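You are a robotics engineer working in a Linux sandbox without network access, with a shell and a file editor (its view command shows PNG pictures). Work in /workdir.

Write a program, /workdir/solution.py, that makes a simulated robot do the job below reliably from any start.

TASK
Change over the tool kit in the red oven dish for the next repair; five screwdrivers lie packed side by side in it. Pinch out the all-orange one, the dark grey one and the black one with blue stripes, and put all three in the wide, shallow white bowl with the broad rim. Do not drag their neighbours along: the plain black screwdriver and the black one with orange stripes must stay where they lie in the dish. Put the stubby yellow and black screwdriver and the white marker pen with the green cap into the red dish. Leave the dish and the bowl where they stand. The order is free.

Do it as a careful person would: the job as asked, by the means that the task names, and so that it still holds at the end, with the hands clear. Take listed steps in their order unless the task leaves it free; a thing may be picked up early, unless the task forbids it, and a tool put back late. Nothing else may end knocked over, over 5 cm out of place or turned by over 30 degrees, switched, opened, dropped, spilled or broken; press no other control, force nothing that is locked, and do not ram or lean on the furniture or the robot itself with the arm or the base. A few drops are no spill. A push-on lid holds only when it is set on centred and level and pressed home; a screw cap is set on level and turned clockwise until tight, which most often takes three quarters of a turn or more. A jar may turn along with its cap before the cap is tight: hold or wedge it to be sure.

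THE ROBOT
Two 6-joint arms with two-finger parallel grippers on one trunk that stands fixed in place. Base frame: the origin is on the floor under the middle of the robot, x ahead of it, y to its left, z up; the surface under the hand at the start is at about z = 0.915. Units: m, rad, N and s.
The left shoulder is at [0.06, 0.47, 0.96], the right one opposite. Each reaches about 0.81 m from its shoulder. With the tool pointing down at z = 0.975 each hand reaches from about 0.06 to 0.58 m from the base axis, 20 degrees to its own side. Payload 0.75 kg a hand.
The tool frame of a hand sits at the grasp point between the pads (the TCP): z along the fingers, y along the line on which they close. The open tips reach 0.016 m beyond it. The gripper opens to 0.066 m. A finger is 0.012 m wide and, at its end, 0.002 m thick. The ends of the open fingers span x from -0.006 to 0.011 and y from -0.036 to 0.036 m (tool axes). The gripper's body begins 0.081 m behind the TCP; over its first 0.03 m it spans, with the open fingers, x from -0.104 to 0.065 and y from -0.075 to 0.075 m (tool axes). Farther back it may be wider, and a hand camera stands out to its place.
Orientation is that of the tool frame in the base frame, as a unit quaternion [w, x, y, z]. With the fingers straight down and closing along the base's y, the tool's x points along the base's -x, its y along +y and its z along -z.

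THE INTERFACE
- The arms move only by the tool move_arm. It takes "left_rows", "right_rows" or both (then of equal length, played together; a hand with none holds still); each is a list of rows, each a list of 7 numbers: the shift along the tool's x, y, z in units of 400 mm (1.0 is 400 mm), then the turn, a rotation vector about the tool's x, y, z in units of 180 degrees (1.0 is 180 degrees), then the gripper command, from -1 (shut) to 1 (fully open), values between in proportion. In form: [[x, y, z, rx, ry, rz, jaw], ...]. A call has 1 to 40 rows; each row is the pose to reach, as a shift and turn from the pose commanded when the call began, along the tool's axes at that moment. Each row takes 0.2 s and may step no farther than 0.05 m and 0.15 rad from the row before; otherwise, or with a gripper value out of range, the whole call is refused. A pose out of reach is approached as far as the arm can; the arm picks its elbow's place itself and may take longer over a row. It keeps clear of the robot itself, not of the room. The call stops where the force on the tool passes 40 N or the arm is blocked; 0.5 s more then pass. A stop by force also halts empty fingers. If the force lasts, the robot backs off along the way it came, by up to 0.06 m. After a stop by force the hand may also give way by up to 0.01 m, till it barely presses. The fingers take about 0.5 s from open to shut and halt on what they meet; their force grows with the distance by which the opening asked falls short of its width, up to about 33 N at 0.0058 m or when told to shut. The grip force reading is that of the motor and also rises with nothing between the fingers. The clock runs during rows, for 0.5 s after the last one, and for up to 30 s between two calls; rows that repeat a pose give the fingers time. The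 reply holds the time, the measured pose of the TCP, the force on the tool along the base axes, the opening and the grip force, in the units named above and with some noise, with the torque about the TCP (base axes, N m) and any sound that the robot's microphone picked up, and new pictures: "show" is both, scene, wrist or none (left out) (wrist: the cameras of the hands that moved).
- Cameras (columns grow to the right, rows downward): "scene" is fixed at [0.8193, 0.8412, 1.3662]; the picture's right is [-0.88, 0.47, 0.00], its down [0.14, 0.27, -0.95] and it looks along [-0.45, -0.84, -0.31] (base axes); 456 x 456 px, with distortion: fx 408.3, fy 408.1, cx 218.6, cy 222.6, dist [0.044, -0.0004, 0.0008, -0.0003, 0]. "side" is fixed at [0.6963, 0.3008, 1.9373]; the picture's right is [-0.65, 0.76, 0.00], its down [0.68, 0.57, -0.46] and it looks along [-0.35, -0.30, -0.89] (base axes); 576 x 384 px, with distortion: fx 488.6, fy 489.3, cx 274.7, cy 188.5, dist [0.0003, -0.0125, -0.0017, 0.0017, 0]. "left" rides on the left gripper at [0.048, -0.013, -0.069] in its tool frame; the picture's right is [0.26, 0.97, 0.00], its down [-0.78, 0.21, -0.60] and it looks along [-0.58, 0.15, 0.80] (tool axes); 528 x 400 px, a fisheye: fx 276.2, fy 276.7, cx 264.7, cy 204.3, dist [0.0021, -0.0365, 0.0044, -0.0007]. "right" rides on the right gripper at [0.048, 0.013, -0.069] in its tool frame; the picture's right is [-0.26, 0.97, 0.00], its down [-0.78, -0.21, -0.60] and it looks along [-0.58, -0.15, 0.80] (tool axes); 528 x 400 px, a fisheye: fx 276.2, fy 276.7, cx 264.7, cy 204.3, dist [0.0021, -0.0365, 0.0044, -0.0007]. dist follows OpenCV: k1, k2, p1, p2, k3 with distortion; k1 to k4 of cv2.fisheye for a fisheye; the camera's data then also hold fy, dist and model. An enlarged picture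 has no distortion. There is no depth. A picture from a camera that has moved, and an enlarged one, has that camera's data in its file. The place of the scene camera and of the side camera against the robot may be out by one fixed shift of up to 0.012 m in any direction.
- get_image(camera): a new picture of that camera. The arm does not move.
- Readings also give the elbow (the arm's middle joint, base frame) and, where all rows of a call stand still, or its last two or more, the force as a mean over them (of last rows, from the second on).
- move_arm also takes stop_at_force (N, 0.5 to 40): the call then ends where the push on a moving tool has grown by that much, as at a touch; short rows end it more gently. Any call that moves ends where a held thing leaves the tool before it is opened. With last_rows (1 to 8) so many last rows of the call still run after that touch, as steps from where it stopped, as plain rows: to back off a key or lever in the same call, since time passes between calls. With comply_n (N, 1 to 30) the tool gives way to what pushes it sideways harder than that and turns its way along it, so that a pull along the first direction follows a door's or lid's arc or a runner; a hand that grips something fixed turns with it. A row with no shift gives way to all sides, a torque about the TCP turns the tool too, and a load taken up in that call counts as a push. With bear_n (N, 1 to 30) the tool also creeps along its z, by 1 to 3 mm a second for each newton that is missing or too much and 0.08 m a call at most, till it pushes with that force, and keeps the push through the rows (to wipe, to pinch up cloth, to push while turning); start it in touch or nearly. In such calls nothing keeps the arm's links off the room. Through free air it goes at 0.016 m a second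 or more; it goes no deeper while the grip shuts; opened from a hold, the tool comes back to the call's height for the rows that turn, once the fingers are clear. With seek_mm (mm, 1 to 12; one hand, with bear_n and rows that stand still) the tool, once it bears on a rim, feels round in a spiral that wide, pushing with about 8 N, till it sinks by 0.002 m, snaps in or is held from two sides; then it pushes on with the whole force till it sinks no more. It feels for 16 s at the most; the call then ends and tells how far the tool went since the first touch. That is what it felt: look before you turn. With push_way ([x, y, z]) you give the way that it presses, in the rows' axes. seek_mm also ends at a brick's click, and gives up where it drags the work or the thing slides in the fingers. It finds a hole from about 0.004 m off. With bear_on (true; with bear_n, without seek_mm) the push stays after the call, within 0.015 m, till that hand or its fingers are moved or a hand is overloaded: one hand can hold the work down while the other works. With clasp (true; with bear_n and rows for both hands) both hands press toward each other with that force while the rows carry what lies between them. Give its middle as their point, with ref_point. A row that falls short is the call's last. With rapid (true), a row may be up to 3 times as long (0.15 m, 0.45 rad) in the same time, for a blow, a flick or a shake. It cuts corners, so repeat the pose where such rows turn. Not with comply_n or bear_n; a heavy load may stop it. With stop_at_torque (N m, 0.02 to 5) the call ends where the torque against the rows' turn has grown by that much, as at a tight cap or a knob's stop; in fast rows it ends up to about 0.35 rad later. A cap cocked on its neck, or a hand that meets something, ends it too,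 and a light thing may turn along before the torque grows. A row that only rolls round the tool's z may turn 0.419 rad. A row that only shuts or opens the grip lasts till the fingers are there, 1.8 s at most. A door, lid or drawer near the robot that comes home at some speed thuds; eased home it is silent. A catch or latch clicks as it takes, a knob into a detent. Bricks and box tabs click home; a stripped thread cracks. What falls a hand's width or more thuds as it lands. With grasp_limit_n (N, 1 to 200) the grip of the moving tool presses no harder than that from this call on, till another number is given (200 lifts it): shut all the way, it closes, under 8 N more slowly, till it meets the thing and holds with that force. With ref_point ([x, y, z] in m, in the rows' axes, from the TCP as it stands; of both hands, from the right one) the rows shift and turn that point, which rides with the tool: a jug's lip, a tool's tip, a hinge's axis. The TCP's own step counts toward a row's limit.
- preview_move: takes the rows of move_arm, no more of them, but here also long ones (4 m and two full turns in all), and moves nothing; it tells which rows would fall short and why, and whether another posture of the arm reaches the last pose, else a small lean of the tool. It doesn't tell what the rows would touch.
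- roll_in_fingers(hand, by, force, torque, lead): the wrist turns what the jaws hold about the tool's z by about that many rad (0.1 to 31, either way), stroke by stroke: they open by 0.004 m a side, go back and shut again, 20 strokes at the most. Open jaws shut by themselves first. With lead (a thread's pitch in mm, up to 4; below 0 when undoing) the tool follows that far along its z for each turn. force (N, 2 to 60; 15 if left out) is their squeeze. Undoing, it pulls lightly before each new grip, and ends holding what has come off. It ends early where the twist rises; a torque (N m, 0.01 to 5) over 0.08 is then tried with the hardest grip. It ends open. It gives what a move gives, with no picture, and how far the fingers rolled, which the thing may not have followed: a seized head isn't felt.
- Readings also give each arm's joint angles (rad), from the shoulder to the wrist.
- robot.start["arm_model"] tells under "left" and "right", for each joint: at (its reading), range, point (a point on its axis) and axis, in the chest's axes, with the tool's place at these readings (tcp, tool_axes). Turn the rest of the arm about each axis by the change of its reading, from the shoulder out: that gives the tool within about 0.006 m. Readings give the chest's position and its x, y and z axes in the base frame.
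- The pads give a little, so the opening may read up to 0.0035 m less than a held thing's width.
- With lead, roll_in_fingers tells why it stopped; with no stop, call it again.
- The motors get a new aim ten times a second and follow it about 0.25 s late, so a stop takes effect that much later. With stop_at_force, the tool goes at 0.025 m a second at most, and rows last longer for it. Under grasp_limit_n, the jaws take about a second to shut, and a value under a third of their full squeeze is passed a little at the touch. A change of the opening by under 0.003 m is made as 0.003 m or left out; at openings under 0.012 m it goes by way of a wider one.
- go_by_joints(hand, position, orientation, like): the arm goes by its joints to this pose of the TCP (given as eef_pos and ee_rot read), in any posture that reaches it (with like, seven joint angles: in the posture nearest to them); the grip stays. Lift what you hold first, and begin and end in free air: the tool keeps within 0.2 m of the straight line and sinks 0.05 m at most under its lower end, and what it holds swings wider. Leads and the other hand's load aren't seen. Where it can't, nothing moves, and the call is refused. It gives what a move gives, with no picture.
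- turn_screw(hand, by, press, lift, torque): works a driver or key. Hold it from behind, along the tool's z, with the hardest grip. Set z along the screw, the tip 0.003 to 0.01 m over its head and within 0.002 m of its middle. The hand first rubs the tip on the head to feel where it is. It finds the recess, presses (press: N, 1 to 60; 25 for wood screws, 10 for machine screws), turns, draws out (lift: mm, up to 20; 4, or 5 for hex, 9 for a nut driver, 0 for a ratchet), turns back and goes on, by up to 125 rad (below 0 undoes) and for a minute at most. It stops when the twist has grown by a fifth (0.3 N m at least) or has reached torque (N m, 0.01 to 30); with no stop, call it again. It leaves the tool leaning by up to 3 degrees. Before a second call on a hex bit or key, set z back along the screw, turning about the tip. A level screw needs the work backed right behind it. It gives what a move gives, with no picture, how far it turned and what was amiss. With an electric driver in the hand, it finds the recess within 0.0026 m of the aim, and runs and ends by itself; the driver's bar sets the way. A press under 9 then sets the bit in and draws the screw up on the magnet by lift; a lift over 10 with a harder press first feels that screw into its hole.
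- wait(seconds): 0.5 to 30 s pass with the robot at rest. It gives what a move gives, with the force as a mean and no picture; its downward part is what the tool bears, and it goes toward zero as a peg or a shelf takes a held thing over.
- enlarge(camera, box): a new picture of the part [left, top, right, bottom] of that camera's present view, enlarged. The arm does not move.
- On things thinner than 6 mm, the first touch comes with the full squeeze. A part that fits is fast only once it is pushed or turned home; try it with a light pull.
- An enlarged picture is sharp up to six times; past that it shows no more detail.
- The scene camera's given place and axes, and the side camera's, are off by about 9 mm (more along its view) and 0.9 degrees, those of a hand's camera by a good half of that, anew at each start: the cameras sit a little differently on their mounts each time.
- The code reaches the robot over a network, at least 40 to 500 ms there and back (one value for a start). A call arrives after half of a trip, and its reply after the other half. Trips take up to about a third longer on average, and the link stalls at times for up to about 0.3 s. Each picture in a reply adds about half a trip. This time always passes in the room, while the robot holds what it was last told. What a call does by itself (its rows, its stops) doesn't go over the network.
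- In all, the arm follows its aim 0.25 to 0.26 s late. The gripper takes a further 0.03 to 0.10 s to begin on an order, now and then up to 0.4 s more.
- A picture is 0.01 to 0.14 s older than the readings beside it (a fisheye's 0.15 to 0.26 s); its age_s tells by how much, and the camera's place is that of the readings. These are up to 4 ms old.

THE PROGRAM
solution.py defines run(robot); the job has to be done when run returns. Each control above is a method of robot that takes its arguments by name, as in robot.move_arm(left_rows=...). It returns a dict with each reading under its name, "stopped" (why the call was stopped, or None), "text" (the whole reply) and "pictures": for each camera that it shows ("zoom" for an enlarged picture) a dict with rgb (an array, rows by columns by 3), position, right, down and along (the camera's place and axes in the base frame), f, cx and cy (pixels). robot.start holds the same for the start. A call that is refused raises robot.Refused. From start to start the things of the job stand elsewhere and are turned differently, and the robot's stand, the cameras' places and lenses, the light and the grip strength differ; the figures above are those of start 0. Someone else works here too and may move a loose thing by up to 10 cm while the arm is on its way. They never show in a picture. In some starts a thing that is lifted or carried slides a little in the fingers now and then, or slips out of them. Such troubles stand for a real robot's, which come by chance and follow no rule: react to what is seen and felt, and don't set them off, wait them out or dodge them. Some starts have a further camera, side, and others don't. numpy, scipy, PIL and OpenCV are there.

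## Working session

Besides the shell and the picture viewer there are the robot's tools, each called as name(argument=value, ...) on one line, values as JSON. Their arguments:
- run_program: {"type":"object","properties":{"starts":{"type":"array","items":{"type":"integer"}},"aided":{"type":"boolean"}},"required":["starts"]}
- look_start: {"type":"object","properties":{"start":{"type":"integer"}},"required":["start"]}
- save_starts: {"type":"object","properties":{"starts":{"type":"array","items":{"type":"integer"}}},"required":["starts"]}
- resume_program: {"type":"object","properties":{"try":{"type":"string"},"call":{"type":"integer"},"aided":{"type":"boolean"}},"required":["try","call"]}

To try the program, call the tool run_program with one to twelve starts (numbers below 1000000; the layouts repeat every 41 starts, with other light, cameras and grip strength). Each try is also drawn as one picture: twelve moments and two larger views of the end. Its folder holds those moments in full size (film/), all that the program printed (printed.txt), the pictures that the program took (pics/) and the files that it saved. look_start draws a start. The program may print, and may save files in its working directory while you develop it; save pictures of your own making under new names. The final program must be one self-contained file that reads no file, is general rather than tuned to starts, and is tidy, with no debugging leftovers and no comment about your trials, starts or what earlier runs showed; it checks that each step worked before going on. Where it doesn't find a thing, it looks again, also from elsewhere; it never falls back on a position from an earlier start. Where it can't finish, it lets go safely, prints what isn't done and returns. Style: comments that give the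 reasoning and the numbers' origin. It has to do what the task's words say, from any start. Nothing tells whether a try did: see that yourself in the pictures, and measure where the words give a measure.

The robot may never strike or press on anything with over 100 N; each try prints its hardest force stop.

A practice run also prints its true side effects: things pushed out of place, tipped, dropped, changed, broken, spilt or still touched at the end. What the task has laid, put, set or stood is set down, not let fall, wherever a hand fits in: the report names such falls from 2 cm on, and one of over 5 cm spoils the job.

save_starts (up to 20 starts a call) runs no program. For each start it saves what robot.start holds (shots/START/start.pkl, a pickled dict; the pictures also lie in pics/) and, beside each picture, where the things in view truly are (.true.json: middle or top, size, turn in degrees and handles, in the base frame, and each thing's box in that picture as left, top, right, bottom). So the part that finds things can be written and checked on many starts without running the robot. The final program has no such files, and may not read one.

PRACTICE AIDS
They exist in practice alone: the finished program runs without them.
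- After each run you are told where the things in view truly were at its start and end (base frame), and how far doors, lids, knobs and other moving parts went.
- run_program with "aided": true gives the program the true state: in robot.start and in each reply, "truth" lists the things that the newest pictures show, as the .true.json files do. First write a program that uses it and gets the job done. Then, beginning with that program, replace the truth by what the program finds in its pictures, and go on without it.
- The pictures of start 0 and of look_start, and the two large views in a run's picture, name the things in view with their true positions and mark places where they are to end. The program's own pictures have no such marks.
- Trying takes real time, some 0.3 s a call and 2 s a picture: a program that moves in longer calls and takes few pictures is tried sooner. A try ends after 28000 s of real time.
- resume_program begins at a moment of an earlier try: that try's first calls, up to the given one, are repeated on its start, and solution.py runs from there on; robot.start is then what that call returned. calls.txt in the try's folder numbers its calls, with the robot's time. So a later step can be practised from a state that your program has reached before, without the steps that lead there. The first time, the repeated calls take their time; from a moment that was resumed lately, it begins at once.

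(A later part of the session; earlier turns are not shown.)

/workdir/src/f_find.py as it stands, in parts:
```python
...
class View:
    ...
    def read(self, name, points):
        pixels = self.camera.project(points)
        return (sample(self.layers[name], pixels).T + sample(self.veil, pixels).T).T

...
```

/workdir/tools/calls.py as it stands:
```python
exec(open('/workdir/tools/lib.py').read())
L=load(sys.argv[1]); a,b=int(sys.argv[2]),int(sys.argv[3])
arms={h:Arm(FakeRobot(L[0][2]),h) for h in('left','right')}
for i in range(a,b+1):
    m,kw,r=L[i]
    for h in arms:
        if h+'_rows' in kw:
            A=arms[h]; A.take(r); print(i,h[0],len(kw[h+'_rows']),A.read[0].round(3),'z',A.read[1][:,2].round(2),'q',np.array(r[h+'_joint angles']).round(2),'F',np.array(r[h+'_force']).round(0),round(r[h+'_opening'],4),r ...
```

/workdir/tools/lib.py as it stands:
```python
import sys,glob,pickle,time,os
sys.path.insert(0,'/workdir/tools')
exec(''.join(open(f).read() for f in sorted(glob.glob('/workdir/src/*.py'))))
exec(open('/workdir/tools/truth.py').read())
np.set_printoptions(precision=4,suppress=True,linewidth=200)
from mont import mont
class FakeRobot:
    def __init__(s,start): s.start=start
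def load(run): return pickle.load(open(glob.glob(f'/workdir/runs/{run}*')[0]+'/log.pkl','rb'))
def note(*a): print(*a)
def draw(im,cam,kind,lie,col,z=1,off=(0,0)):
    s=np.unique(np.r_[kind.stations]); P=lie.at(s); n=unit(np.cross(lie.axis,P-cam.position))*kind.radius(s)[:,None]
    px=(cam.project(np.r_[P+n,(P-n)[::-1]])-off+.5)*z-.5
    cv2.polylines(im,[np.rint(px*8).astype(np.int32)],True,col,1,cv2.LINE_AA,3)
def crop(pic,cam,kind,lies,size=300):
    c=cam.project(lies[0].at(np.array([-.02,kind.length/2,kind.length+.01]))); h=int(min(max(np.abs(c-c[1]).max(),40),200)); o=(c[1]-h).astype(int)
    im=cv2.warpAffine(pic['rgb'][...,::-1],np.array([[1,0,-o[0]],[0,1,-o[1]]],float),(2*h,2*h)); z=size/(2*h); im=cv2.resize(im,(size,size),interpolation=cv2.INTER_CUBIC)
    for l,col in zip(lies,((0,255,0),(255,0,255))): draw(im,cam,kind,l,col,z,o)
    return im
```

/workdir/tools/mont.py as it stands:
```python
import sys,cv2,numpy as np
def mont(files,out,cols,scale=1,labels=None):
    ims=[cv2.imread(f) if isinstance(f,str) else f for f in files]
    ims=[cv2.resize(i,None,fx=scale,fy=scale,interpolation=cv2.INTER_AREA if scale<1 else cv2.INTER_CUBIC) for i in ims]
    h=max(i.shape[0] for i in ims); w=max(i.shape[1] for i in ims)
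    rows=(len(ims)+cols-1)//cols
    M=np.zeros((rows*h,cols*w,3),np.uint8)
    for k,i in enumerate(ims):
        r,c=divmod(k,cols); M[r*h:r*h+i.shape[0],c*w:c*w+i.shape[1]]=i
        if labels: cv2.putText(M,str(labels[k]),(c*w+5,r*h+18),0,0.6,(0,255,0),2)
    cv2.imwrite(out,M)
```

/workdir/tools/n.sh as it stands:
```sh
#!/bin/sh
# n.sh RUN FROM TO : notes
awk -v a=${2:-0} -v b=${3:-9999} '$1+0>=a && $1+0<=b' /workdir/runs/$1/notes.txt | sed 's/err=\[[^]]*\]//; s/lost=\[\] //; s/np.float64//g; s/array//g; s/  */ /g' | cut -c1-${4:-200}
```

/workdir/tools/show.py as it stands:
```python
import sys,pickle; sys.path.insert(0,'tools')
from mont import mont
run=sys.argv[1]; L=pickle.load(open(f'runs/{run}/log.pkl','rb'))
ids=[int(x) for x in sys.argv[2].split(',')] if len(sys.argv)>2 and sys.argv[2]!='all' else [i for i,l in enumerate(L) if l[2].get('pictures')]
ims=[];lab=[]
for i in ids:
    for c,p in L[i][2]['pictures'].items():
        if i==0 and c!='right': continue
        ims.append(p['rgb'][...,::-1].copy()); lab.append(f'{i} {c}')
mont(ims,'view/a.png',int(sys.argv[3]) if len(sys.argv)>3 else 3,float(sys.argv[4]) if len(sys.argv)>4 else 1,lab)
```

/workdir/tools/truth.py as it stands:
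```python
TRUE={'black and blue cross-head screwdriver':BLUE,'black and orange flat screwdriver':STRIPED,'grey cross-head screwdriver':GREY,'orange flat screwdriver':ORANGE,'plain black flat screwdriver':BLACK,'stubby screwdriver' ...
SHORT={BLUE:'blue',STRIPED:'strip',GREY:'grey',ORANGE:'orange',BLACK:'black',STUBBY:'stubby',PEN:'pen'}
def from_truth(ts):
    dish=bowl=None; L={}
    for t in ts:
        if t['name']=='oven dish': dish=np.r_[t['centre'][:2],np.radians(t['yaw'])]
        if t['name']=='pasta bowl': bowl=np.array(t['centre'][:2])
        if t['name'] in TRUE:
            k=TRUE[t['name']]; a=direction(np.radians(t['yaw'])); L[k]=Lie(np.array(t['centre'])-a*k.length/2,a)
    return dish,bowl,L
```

run_program(starts=[47,49,51,53,54,56,57,58], aided=true)

```text
start 47: the program ran to its end; ended at 294 s after 136 calls; force stops 0; side effects: none; picture: runs/017_start47/film.png
truly, at the start (base frame, m): grey cross-head screwdriver middle [0.432, -0.07, 0.936], turned -90.0 degrees; pasta bowl middle [0.67, -0.08, 0.937], turned -90.0 degrees; black and blue cross-head screwdriver middle [0.5, -0.08, 0.937], turned -90.0 degrees; orange flat screwdriver middle [0.397, -0.065, 0.935], turned -90.0 degrees; stubby screwdriver middle [0.558, -0.312, 0.931], turned -150.0 degrees; oven dish middle [0.43, -0.08, 0.945], turned -90.0 degrees; marker pen middle [0.341, 0.211, 0.924], turned -130.0 degrees; plain black flat screwdriver middle [0.362, -0.07, 0.936], turned -90.0 degrees; black and orange flat screwdriver middle [0.466, -0.078, 0.935], turned -90.0 degrees; multimeter dial middle [0.629, 0.22, 0.95], turned to -60.0 degrees (shut -60.0, open 60.0); red probe middle [0.639, 0.145, 0.921], turned -180.0 degrees
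truly, at the end (base frame, m): grey cross-head screwdriver middle [0.638, -0.113, 0.951], turned -111.0 degrees; pasta bowl middle [0.667, -0.082, 0.937], turned -90.0 degrees; black and blue cross-head screwdriver middle [0.662, -0.136, 0.954], turned -111.0 degrees; orange flat screwdriver middle [0.619, -0.086, 0.955], turned -116.0 degrees; stubby screwdriver middle [0.382, -0.136, 0.938], turned -151.0 degrees; oven dish middle [0.43, -0.08, 0.945], turned -90.0 degrees; marker pen middle [0.402, -0.027, 0.931], turned -90.0 degrees
truly, parts that move: multimeter dial turns from -60 (shut) to 60 (open) degrees: -60 at the start, -60 to -60 on the way, -60 at the end; centre right drawer slides from 0 (shut) to 420 (open) mm: 0 at the start, 0 to 0 on the way, 0 at the end; centre left drawer slides from 0 (shut) to 420 (open) mm: 0 at the start, 0 to 0 on the way, 0 at the end

start 49: the program ran to its end; ended at 437 s after 179 calls; force stops 0; side effects: none; picture: runs/017_start49/film.png
truly, at the start (base frame, m): grey cross-head screwdriver middle [0.432, -0.07, 0.936], turned -90.0 degrees; pasta bowl middle [0.67, -0.08, 0.937], turned -90.0 degrees; black and blue cross-head screwdriver middle [0.5, -0.08, 0.937], turned -90.0 degrees; orange flat screwdriver middle [0.397, -0.065, 0.935], turned -90.0 degrees; stubby screwdriver middle [0.652, -0.276, 0.931], turned -53.0 degrees; oven dish middle [0.43, -0.08, 0.945], turned -90.0 degrees; marker pen middle [0.298, 0.218, 0.924], turned 98.0 degrees; plain black flat screwdriver middle [0.362, -0.07, 0.936], turned -90.0 degrees; black and orange flat screwdriver middle [0.466, -0.078, 0.935], turned -90.0 degrees; multimeter dial middle [0.629, 0.22, 0.95], turned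 to -60.0 degrees (shut -60.0, open 60.0); red probe middle [0.639, 0.145, 0.921], turned -180.0 degrees
truly, at the end (base frame, m): grey cross-head screwdriver middle [0.627, -0.11, 0.952], turned -113.0 degrees; pasta bowl middle [0.67, -0.08, 0.937], turned -90.0 degrees; black and blue cross-head screwdriver middle [0.652, -0.131, 0.954], turned -112.0 degrees; orange flat screwdriver middle [0.686, -0.127, 0.95], turned -112.0 degrees; stubby screwdriver middle [0.425, -0.141, 0.935], turned 90.0 degrees; oven dish middle [0.43, -0.08, 0.945], turned -90.0 degrees; marker pen middle [0.423, 0.036, 0.931], turned -4.0 degrees; long cross-head screwdriver middle [0.578, 0.563, 0.928], turned -87.0 degrees
truly, parts that move: multimeter dial turns from -60 (shut) to 60 (open) degrees: -60 at the start, -60 to -60 on the way, -60 at the end; centre right drawer slides from 0 (shut) to 420 (open) mm: 0 at the start, 0 to 0 on the way, 0 at the end; centre left drawer slides from 0 (shut) to 420 (open) mm: 0 at the start, 0 to 0 on the way, 0 at the end

start 51: the program ran to its end; ended at 278 s after 131 calls; force stops 1, the hardest at 40 N; side effects: none; picture: runs/017_start51/film.png
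truly, at the start (base frame, m): grey cross-head screwdriver middle [0.382, -0.12, 0.936], turned -90.0 degrees; pasta bowl middle [0.641, -0.147, 0.937], turned 84.0 degrees; black and blue cross-head screwdriver middle [0.45, -0.13, 0.937], turned -90.0 degrees; orange flat screwdriver middle [0.347, -0.115, 0.935], turned -90.0 degrees; stubby screwdriver middle [0.646, -0.365, 0.931], turned -94.0 degrees; oven dish middle [0.38, -0.13, 0.945], turned -90.0 degrees; marker pen middle [0.326, 0.199, 0.924], turned -4.0 degrees; plain black flat screwdriver middle [0.312, -0.12, 0.936], turned -90.0 degrees; black and orange flat screwdriver middle [0.416, -0.128, 0.935], turned -90.0 degrees; long cross-head screwdriver middle [0.528, 0.513, 0.928], turned -87.0 degrees; probe thermometer middle [0.575, 0.505, 0.923], turned -90.0 degrees; black probe middle [0.589, 0.245, 0.921], turned 180.0 degrees; teaspoon middle [0.56, 0.72, 0.922], turned -2.0 degrees
truly, at the end (base frame, m): grey cross-head screwdriver middle [0.591, -0.155, 0.952], turned 159.0 degrees; pasta bowl middle [0.641, -0.147, 0.937], turned 88.0 degrees; black and blue cross-head screwdriver middle [0.596, -0.124, 0.954], turned 158.0 degrees; orange flat screwdriver middle [0.619, -0.102, 0.95], turned 159.0 degrees; stubby screwdriver middle [0.363, -0.169, 0.935], turned 76.0 degrees; oven dish middle [0.38, -0.13, 0.945], turned -90.0 degrees; marker pen middle [0.354, -0.081, 0.93], turned -91.0 degrees; long cross-head screwdriver middle [0.528, 0.513, 0.928], turned -87.0 degrees; probe thermometer middle [0.575, 0.505, 0.923], turned -90.0 degrees; plain black flat screwdriver middle [0.305, -0.12, 0.934], turned -90.0 degrees; black and orange flat screwdriver middle [0.407,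 -0.127, 0.933], turned -90.0 degrees; black probe middle [0.589, 0.245, 0.921], turned 180.0 degrees
truly, parts that move: multimeter dial turns from -60 (shut) to 60 (open) degrees: -60 at the start, -60 to -60 on the way, -60 at the end

start 53: the program ran to its end; ended at 227 s after 120 calls; force stops 0; side effects: none; picture: runs/017_start53/film.png
truly, at the start (base frame, m): grey cross-head screwdriver middle [0.382, -0.12, 0.936], turned -90.0 degrees; pasta bowl middle [0.684, -0.18, 0.937], turned 175.0 degrees; black and blue cross-head screwdriver middle [0.45, -0.13, 0.937], turned -90.0 degrees; orange flat screwdriver middle [0.347, -0.115, 0.935], turned -90.0 degrees; stubby screwdriver middle [0.516, -0.379, 0.931], turned -134.0 degrees; oven dish middle [0.38, -0.13, 0.945], turned -90.0 degrees; marker pen middle [0.324, 0.258, 0.924], turned -82.0 degrees; plain black flat screwdriver middle [0.312, -0.12, 0.936], turned -90.0 degrees; black and orange flat screwdriver middle [0.416, -0.128, 0.935], turned -90.0 degrees; long cross-head screwdriver middle [0.528, 0.513, 0.928], turned -87.0 degrees; probe thermometer middle [0.575, 0.505, 0.923], turned -90.0 degrees; black probe middle [0.589, 0.245, 0.921], turned 180.0 degrees; teaspoon middle [0.56, 0.72, 0.922], turned -2.0 degrees
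truly, at the end (base frame, m): grey cross-head screwdriver middle [0.641, -0.212, 0.952], turned -116.0 degrees; pasta bowl middle [0.684, -0.184, 0.937], turned 171.0 degrees; black and blue cross-head screwdriver middle [0.665, -0.232, 0.954], turned -115.0 degrees; orange flat screwdriver middle [0.699, -0.234, 0.95], turned -115.0 degrees; stubby screwdriver middle [0.354, -0.192, 0.935], turned -61.0 degrees; oven dish middle [0.38, -0.13, 0.945], turned -90.0 degrees; marker pen middle [0.36, -0.076, 0.93], turned -89.0 degrees; long cross-head screwdriver middle [0.528, 0.513, 0.928], turned -87.0 degrees; plain black flat screwdriver middle [0.305, -0.12, 0.934], turned -90.0 degrees; probe thermometer middle [0.575, 0.505, 0.923], turned -90.0 degrees; black and orange flat screwdriver middle [0.407, -0.128, 0.933], turned -90.0 degrees; black probe middle [0.589, 0.245, 0.921], turned 180.0 degrees
truly, parts that move: multimeter dial turns from -60 (shut) to 60 (open) degrees: -60 at the start, -60 to -60 on the way, -60 at the end

start 54: the program ran to its end; ended at 277 s after 132 calls; force stops 0; side effects: none; picture: runs/017_start54/film.png
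truly, at the start (base frame, m): grey cross-head screwdriver middle [0.432, -0.07, 0.936], turned -90.0 degrees; pasta bowl middle [0.67, -0.08, 0.937], turned -90.0 degrees; black and blue cross-head screwdriver middle [0.5, -0.08, 0.937], turned -90.0 degrees; orange flat screwdriver middle [0.397, -0.065, 0.935], turned -90.0 degrees; stubby screwdriver middle [0.679, -0.233, 0.931], turned -11.0 degrees; oven dish middle [0.43, -0.08, 0.945], turned -90.0 degrees; marker pen middle [0.476, 0.297, 0.924], turned 101.0 degrees; plain black flat screwdriver middle [0.362, -0.07, 0.936], turned -90.0 degrees; black and orange flat screwdriver middle [0.466, -0.078, 0.935], turned -90.0 degrees; multimeter dial middle [0.629, 0.22, 0.95], turned to -60.0 degrees (shut -60.0, open 60.0); red probe middle [0.639, 0.145, 0.921], turned -180.0 degrees
truly, at the end (base frame, m): grey cross-head screwdriver middle [0.629, -0.108, 0.952], turned -118.0 degrees; pasta bowl middle [0.67, -0.081, 0.937], turned -90.0 degrees; black and blue cross-head screwdriver middle [0.65, -0.135, 0.955], turned -117.0 degrees; orange flat screwdriver middle [0.613, -0.084, 0.956], turned -122.0 degrees; stubby screwdriver middle [0.413, -0.119, 0.935], turned 105.0 degrees; oven dish middle [0.43, -0.08, 0.945], turned -90.0 degrees; marker pen middle [0.404, -0.032, 0.93], turned 75.0 degrees; long cross-head screwdriver middle [0.578, 0.563, 0.928], turned -87.0 degrees
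truly, parts that move: multimeter dial turns from -60 (shut) to 60 (open) degrees: -60 at the start, -60 to -60 on the way, -60 at the end; centre right drawer slides from 0 (shut) to 420 (open) mm: 0 at the start, 0 to 0 on the way, 0 at the end; centre left drawer slides from 0 (shut) to 420 (open) mm: 0 at the start, 0 to 0 on the way, 0 at the end

start 56: the program ran to its end; ended at 284 s after 127 calls; force stops 0; side effects: none; picture: runs/017_start56/film.png
truly, at the start (base frame, m): grey cross-head screwdriver middle [0.382, -0.12, 0.936], turned -90.0 degrees; pasta bowl middle [0.687, -0.125, 0.937], turned -92.0 degrees; black and blue cross-head screwdriver middle [0.45, -0.13, 0.937], turned -90.0 degrees; orange flat screwdriver middle [0.347, -0.115, 0.935], turned -90.0 degrees; stubby screwdriver middle [0.66, -0.321, 0.931], turned -121.0 degrees; oven dish middle [0.38, -0.13, 0.945], turned -90.0 degrees; marker pen middle [0.38, 0.215, 0.924], turned -22.0 degrees; plain black flat screwdriver middle [0.312, -0.12, 0.936], turned -90.0 degrees; black and orange flat screwdriver middle [0.416, -0.128, 0.935], turned -90.0 degrees; long cross-head screwdriver middle [0.528, 0.513, 0.928], turned -87.0 degrees; probe thermometer middle [0.575, 0.505, 0.923], turned -90.0 degrees; black probe middle [0.589, 0.245, 0.921], turned 180.0 degrees; teaspoon middle [0.56, 0.72, 0.922], turned -2.0 degrees
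truly, at the end (base frame, m): grey cross-head screwdriver middle [0.641, -0.132, 0.951], turned 171.0 degrees; pasta bowl middle [0.683, -0.126, 0.937], turned -89.0 degrees; black and blue cross-head screwdriver middle [0.635, -0.1, 0.954], turned 170.0 degrees; orange flat screwdriver middle [0.652, -0.16, 0.954], turned 172.0 degrees; stubby screwdriver middle [0.362, -0.169, 0.935], turned 93.0 degrees; oven dish middle [0.38, -0.13, 0.945], turned -90.0 degrees; marker pen middle [0.381, -0.082, 0.93], turned 89.0 degrees; long cross-head screwdriver middle [0.528, 0.513, 0.928], turned -87.0 degrees; probe thermometer middle [0.575, 0.505, 0.923], turned -90.0 degrees; plain black flat screwdriver middle [0.32, -0.12, 0.934], turned -90.0 degrees; black and orange flat screwdriver middle [0.42, -0.128, 0.933], turned -90.0 degrees; black probe middle [0.589, 0.245, 0.921], turned 180.0 degrees; multimeter dial middle [0.579, 0.17, 0.95], turned to -60.0 degrees (shut -60.0, open 60.0)
truly, parts that move: multimeter dial turns from -60 (shut) to 60 (open) degrees: -60 at the start, -60 to -60 on the way, -60 at the end

start 57: the program ran to its end; ended at 274 s after 125 calls; force stops 0; side effects: none; picture: runs/017_start57/film.png
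truly, at the start (base frame, m): grey cross-head screwdriver middle [0.432, -0.07, 0.936], turned -90.0 degrees; pasta bowl middle [0.689, -0.1, 0.937], turned 94.0 degrees; black and blue cross-head screwdriver middle [0.5, -0.08, 0.937], turned -90.0 degrees; orange flat screwdriver middle [0.397, -0.065, 0.935], turned -90.0 degrees; stubby screwdriver middle [0.699, -0.285, 0.931], turned 73.0 degrees; oven dish middle [0.43, -0.08, 0.945], turned -90.0 degrees; marker pen middle [0.433, 0.279, 0.924], turned 53.0 degrees; plain black flat screwdriver middle [0.362, -0.07, 0.936], turned -90.0 degrees; black and orange flat screwdriver middle [0.466, -0.078, 0.935], turned -90.0 degrees; long cross-head screwdriver middle [0.578, 0.563, 0.928], turned -87.0 degrees; probe thermometer middle [0.625, 0.555, 0.923], turned -90.0 degrees
truly, at the end (base frame, m): grey cross-head screwdriver middle [0.643, -0.133, 0.953], turned -114.0 degrees; pasta bowl middle [0.688, -0.103, 0.937], turned 91.0 degrees; black and blue cross-head screwdriver middle [0.668, -0.151, 0.954], turned -114.0 degrees; orange flat screwdriver middle [0.7, -0.153, 0.951], turned -111.0 degrees; stubby screwdriver middle [0.426, -0.121, 0.935], turned 75.0 degrees; oven dish middle [0.43, -0.08, 0.945], turned -90.0 degrees; marker pen middle [0.4, -0.028, 0.93], turned -91.0 degrees; long cross-head screwdriver middle [0.578, 0.563, 0.928], turned -87.0 degrees
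truly, parts that move: centre right drawer slides from 0 (shut) to 420 (open) mm: 0 at the start, 0 to 0 on the way, 0 at the end; multimeter dial turns from -60 (shut) to 60 (open) degrees: -60 at the start, -60 to -60 on the way, -60 at the end; centre left drawer slides from 0 (shut) to 420 (open) mm: 0 at the start, 0 to 0 on the way, 0 at the end

start 58: the program ran to its end; ended at 271 s after 135 calls; force stops 0; side effects: none; picture: runs/017_start58/film.png
truly, at the start (base frame, m): grey cross-head screwdriver middle [0.432, -0.07, 0.936], turned -90.0 degrees; pasta bowl middle [0.67, -0.08, 0.937], turned -90.0 degrees; black and blue cross-head screwdriver middle [0.5, -0.08, 0.937], turned -90.0 degrees; orange flat screwdriver middle [0.397, -0.065, 0.935], turned -90.0 degrees; stubby screwdriver middle [0.72, -0.295, 0.931], turned 0.0 degrees; oven dish middle [0.43, -0.08, 0.945], turned -90.0 degrees; marker pen middle [0.451, 0.233, 0.924], turned -86.0 degrees; plain black flat screwdriver middle [0.362, -0.07, 0.936], turned -90.0 degrees; black and orange flat screwdriver middle [0.466, -0.078, 0.935], turned -90.0 degrees; multimeter dial middle [0.629, 0.22, 0.95], turned to -60.0 degrees (shut -60.0, open 60.0); red probe middle [0.639, 0.145, 0.921], turned -180.0 degrees
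truly, at the end (base frame, m): grey cross-head screwdriver middle [0.633, -0.11, 0.952], turned -122.0 degrees; pasta bowl middle [0.67, -0.08, 0.937], turned -90.0 degrees; black and blue cross-head screwdriver middle [0.651, -0.139, 0.955], turned -122.0 degrees; orange flat screwdriver middle [0.62, -0.082, 0.954], turned -125.0 degrees; stubby screwdriver middle [0.428, -0.134, 0.935], turned 87.0 degrees; oven dish middle [0.43, -0.08, 0.945], turned -90.0 degrees; marker pen middle [0.414, -0.032, 0.93], turned -105.0 degrees; long cross-head screwdriver middle [0.578, 0.563, 0.928], turned -87.0 degrees
truly, parts that move: multimeter dial turns from -60 (shut) to 60 (open) degrees: -60 at the start, -60 to -60 on the way, -60 at the end; centre right drawer slides from 0 (shut) to 420 (open) mm: 0 at the start, 0 to 0 on the way, 0 at the end; centre left drawer slides from 0 (shut) to 420 (open) mm: 0 at the start, 0 to 0 on the way, 0 at the end
```

```bash
cd /workdir && python tools/rep.py 017
```

```text
017_start47 137 looks 35 <blue r8> <grey r6> 39:r[3 -2 7] <orange r5> 63:bowl[-2 -1 0 1] <stubby r0> <pen l2> 106:!marker pen is not seen where it was <pen l2>
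017_start49 180 looks 50 <blue r8> <grey r6> <orange r9> 55:!all-orange screwdriver is not seen where it <orange r9> 63:!all-orange screwdriver is not seen where it <orange r10> 69:!all-orange screwdriver is not seen where it <orange r10> 77:!all-orange screwdriver is not seen where it <orange r9> 83:!all-orange screwdriver is not seen where it <stubby r5> 96:!stubby screwdriver is not seen where it was <stubby r6> <pen l1> <orange r9> 146:!all-orange screwdriver is not seen where it <orange r9>
017_start51 132 looks 29 <blue r6> <grey r5> <orange r5> <stubby r5> <pen l1> 109:STOP move_arm stopped in row 1 (left hand): the force on
017_start53 121 looks 27 <blue r8> <grey r5> 42:bowl[0 -3 3 -3] 43:bowl[0 -1 -3 -1] <orange r5> <stubby r0> <pen l2>
017_start54 133 looks 31 <blue r8> 15:inhand 3.437 [8.9 0. -8.9] <grey r6> <orange r7> 62:r[2 -1 5] <stubby r12> <pen l1>
017_start56 128 looks 27 <blue r12> 18:r[0 3 5] <grey r6> 43:bowl[-2 0 0 1] <orange r4> 64:r[-1 0 -8] 65:bowl[-2 -1 0 2] <stubby r1> <pen l1> 106:g[0 0 5]
017_start57 126 looks 28 <blue r8> <grey r6> 40:r[1 -1 -5] <orange r21> 58:inhand 3.437 [10.1 -0. -1. ] <stubby r6> <pen l2>
017_start58 136 looks 31 <blue r11> 14:HELD[0 5 -9] <grey r6> <orange r4> 63:HELD[6 17 -8] <stubby r3> 88:HELD[-15 -6 -3] <pen l1> 121:inhand 1.145 [-6.1 0. 0.9]
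```

```bash
cd /workdir && tools/n.sh 017_start49 48 64 200 | grep -v seek; python tools/calls.py 017_start51 105 111 | cut -c1-260; tools/n.sh 017_start58 56 68 160 | grep -v seek;  tools/n.sh 017_start58 83 92 160 | grep -v seek; python tools/show.py 017_start49 52,55,60,63 4 0.7; cp view/a.png view/b.png; python tools/show.py 017_start58 63,88 4 0.7; python -c "
import cv2,numpy as np; cv2.imwrite('view/a.png',np.vstack([cv2.imread('view/b.png'),cv2.imread('view/a.png')]))"
```

```text
 50 look r z=1.077 lost=['stubby', 'orange', 'grey'] bowl[-2 -2] blue 0.78[-2 -3 0]
 52 look r z=1.151 lost=['stubby'] bowl[-1 -2] strip 0.91[1 0 1] orange 0.78[2 0 0] black 0.66[ 0 1 -2]
 52 == plan orange right 8.6358 [-0.94 0. -0.34] [0.099 0. 0.046] [-0.01 0.41 -0.91] [1.44 0.97]
 55 look r z=1.048 lost=['stubby', 'orange'] bowl[-1 -2] strip 0.64[-6 0 0] black 0.68[-1 -2 -2]
 55 SETBACK the all-orange screwdriver is not seen where it was
 58 look r z=1.141 lost=['stubby', 'orange'] bowl[-1 -1] strip 0.85[3 0 1] black 0.62[ 1 1 -2]
 60 look r z=1.192 lost=['stubby'] bowl[-1 -1] strip 0.89[2 0 0] orange 0.76[3 0 0] black 0.54[ 2 1 -1]
 60 == plan orange right 8.6358 [-0.94 0. -0.34] [0.099 0. 0.046] [-0. 0.41 -0.91] [1.44 0.96]
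 63 look r z=1.048 lost=['stubby', 'orange'] bowl[-1 -1] strip 0.61[-4 1 0] black 0.57[-1 -4 -2]
 63 SETBACK the all-orange screwdriver is not seen where it was
105 l 1 [0.32 0.21 0.96] z [ 0.28 -0.01 -0.96] q [ 0.9  -0.03  0.    1.98 -0.26  1.02 -2.14] F [ 1. -2.  7.] 0.037  []
106 l 1 [0.316 0.212 0.953] z [ 0.28  0.   -0.96] q [ 0.91 -0.03  0.    2.   -0.27  1.01 -2.1 ] F [ 6. -7.  4.] 0.037  []
107 l 3 [0.317 0.211 0.928] z [ 0.28 -0.01 -0.96] q [ 0.91  0.    0.    2.05 -0.28  0.92 -2.08] F [-1. -5. 19.] 0.0374  []
108 l 1 [0.317 0.211 0.928] z [ 0.29 -0.01 -0.96] q [ 0.91  0.    0.    2.06 -0.28  0.92 -2.07] F [-3. -3. 20.] 0.0374  []
109 l 1 [0.317 0.212 0.928] z [ 0.29 -0.01 -0.96] q [ 0.91  0.    0.    2.06 -0.29  0.91 -2.08] F [-0. -1. -1.] 0.0239 stopped in row 1 (left hand): the force on the tool passed its limit at 40 N (the readings are from after the stop); the commanded pose is no
110 l 1 [0.317 0.212 0.928] z [ 0.29 -0.01 -0.96] q [ 0.91  0.    0.    2.06 -0.29  0.92 -2.08] F [-2.  0.  0.] 0.0155  ['stops so far: 1, the hardest at 40 N']
111 l 3 [0.317 0.214 0.959] z [ 0.28  0.   -0.96] q [ 0.91 -0.04  0.    1.99 -0.26  1.03 -2.11] F [ -0.   0. -10.] 0.0155  ['stops so far: 1, the hardest at 40 N']
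 56 at grasp [-1.7 1.2 -0.6]
 57 shut 0.0040 0.0052 33.4000
 59 release 19.8679 [ 0.6049 -0.1097 0.9721] [ 0.58 0.04 -0.81] [0.59 1.1 ]
 63 look r z=1.100 lost=['pen'] bowl[-2 -1] HELD[ 6 17 -8] slope -37 tilt 37
 63 inhand 0.6132 -1.1459 [-2.6 0. 1.4]
 63 release 19.8505 [ 0.6059 -0.1081 0.9722] [ 0.59 0.06 -0.8 ] [0.61 1.07]
 68 at release [0. 0.1 1. ]
 84 release 0.4000 [ 0.4218 -0.154 0.9409] [-0. 0.63 -0.78] [1.54 0.98]
 88 look r z=1.071 lost=['pen'] bowl[-3 -1] black 0.41[-10 -1 -1] HELD[-15 -6 -3] slope -8 tilt 1
 88 inhand 0.7015 0.0000 [0. 0. 0.]
 88 release 0.4009 [ 0.4218 -0.154 0.9409] [-0. 0.63 -0.78] [1.53 1.02]
 91 at release [0.3 0.5 0.7]
```

View /workdir/view/a.png

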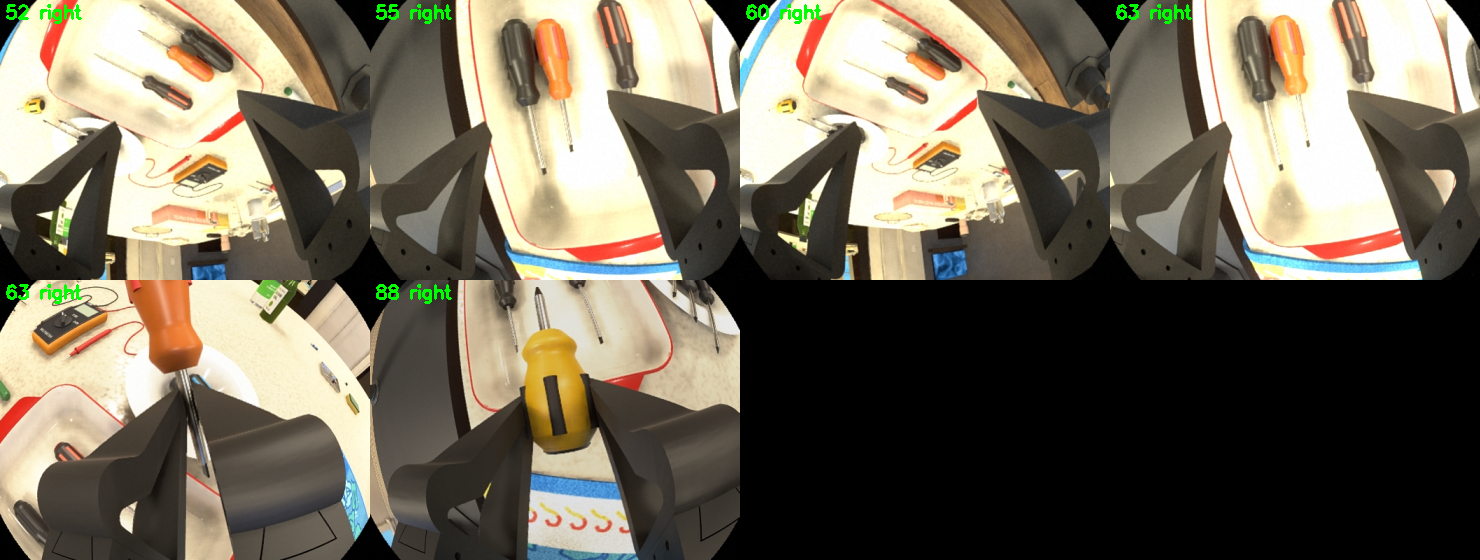

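```bash
cd /workdir && grep " look r" runs/017_start58/notes.txt | cut -c1-62 | sed 's/  */ /g' | tr '\n' ';' | cut -c1-1500; echo; python - <<'EOF'
exec(open('/workdir/tools/lib.py').read())
L=load('017_start49')
for i,box in ((55,(250,40,275,130)),(63,(245,35,270,120))):
    rgb=L[i][2]['pictures']['right']['rgb'][box[1]:box[3],box[0]:box[2]].astype(np.float32); h,s,v=cv2.split(cv2.cvtColor(rgb,cv2.COLOR_RGB2HSV))
    print(i,np.percentile(h,[5,25,50,75,95]).round(),np.percentile(s,[5,25,50,75,95]).round(2),np.percentile(rgb[...,0],[5,25,50]),np.median(rgb,(0,1)))
for i in range(90,112):
    p=L[i][2].get('pictures')
    if p:
        rgb=list(p.values())[0]['rgb'].astype(np.float32); h,s,v=cv2.split(cv2.cvtColor(rgb,cv2.COLOR_RGB2HSV)); m=(s>.45)&(h>30)&(h<70)&(v>150)
        print(i,m.sum(),np.percentile(h[m],[5,25,50,75,95]).round(),np.percentile(s[m],[5,25,50,75]).round(2),np.median(rgb[m],0))
EOF
```

```text
 0 look r z=1.162 err=[ 21 -62 -10 2 8 0] lost=['blue',; 3 look r z=1.129 err=[ 10 -67 -18 4 9 3] lost=['blue',; 5 look r z=1.042 err=[ 4 -60 -13 -1 6 2] lost=['pen', ; 8 look r z=0.972 err=[ 4 -60 -13 -1 6 2] lost=['pen', ; 14 look r z=1.118 err=[ 20 -45 -1 2 7 5] lost=['pen', ; 23 look r z=1.063 err=[ 6 -62 -17 3 9 5] lost=['blue',; 26 look r z=1.047 err=[ -8 -54 -28 1 6 -1] lost=['pen'] ; 29 look r z=0.974 err=[ -9 -59 -30 1 6 -2] lost=['pen'] ; 38 look r z=1.109 err=[ 10 -45 -12 1 7 5] lost=['pen'] ; 47 look r z=1.067 err=[ 6 -63 -25 2 7 4] lost=['pen', ; 50 look r z=1.043 err=[ -3 -42 -27 3 6 0] lost=['pen'] ; 54 look r z=0.973 err=[ -3 -42 -27 3 6 0] lost=['pen'] ; 63 look r z=1.100 err=[ -3 -42 -27 3 6 0] lost=['pen'] ; 74 look r z=1.071 err=[ 6 -63 -28 2 6 4] lost=['pen', ; 77 look r z=1.050 err=[ 8 -60 -2 -1 10 3] lost=['pen'] ; 80 look r z=0.968 err=[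 6 -56 0 -2 11 4] lost=['pen'] ; 88 look r z=1.071 err=[-29 -62 -32 -3 14 -5] lost=['pen'] ; 97 look r z=1.116 err=[ 4 -65 -34 2 8 4] lost=['pen'] ; 99 look r z=1.122 err=[ 13 -59 -23 4 7 5] lost=['pen'] ;101 look r z=1.165 err=[-10 -65 -32 6 4 1] lost=['pen'] ;103 look r z=1.190 err=[ -5 -61 -33 6 6 6] lost=['pen'] ;132 look r z=1.126 err=[ 7 -63 -30 3 8 4] lost=[] bowl[;134 look r z=1.086 err=[ 3 -62 -27 2 6 4] lost=[] bowl[;

55 [11. 24. 29. 31. 36.] [0.43 0.57 0.67 0.71 0.83] [173.35 251.   254.  ] [254. 164.  82.]
63 [15. 28. 37. 39. 49.] [0.36 0.5  0.61 0.67 0.8 ] [238. 252. 254.] [254. 192.  97.]
91 2464 [31. 32. 33. 42. 46.] [0.47 0.63 0.74 0.82] [200. 140.  53.]
94 2769 [31. 32. 33. 34. 48.] [0.49 0.52 0.53 0.55] [176. 133.  80.]
96 3540 [31. 45. 57. 60. 60.] [0.48 0.55 0.61 0.7 ] [254. 246.  95.]
98 2082 [31. 40. 44. 52. 59.] [0.48 0.58 0.65 0.77] [246.  188.5  78. ]
100 3334 [31. 42. 50. 56. 60.] [0.49 0.6  0.67 0.74] [253. 221.  79.]
103 5892 [42. 44. 48. 56. 60.] [0.53 0.63 0.72 0.8 ] [254. 215.  69.]
110 10843 [41. 42. 43. 46. 51.] [0.54 0.71 0.78 0.84] [246. 187.  51.]
```

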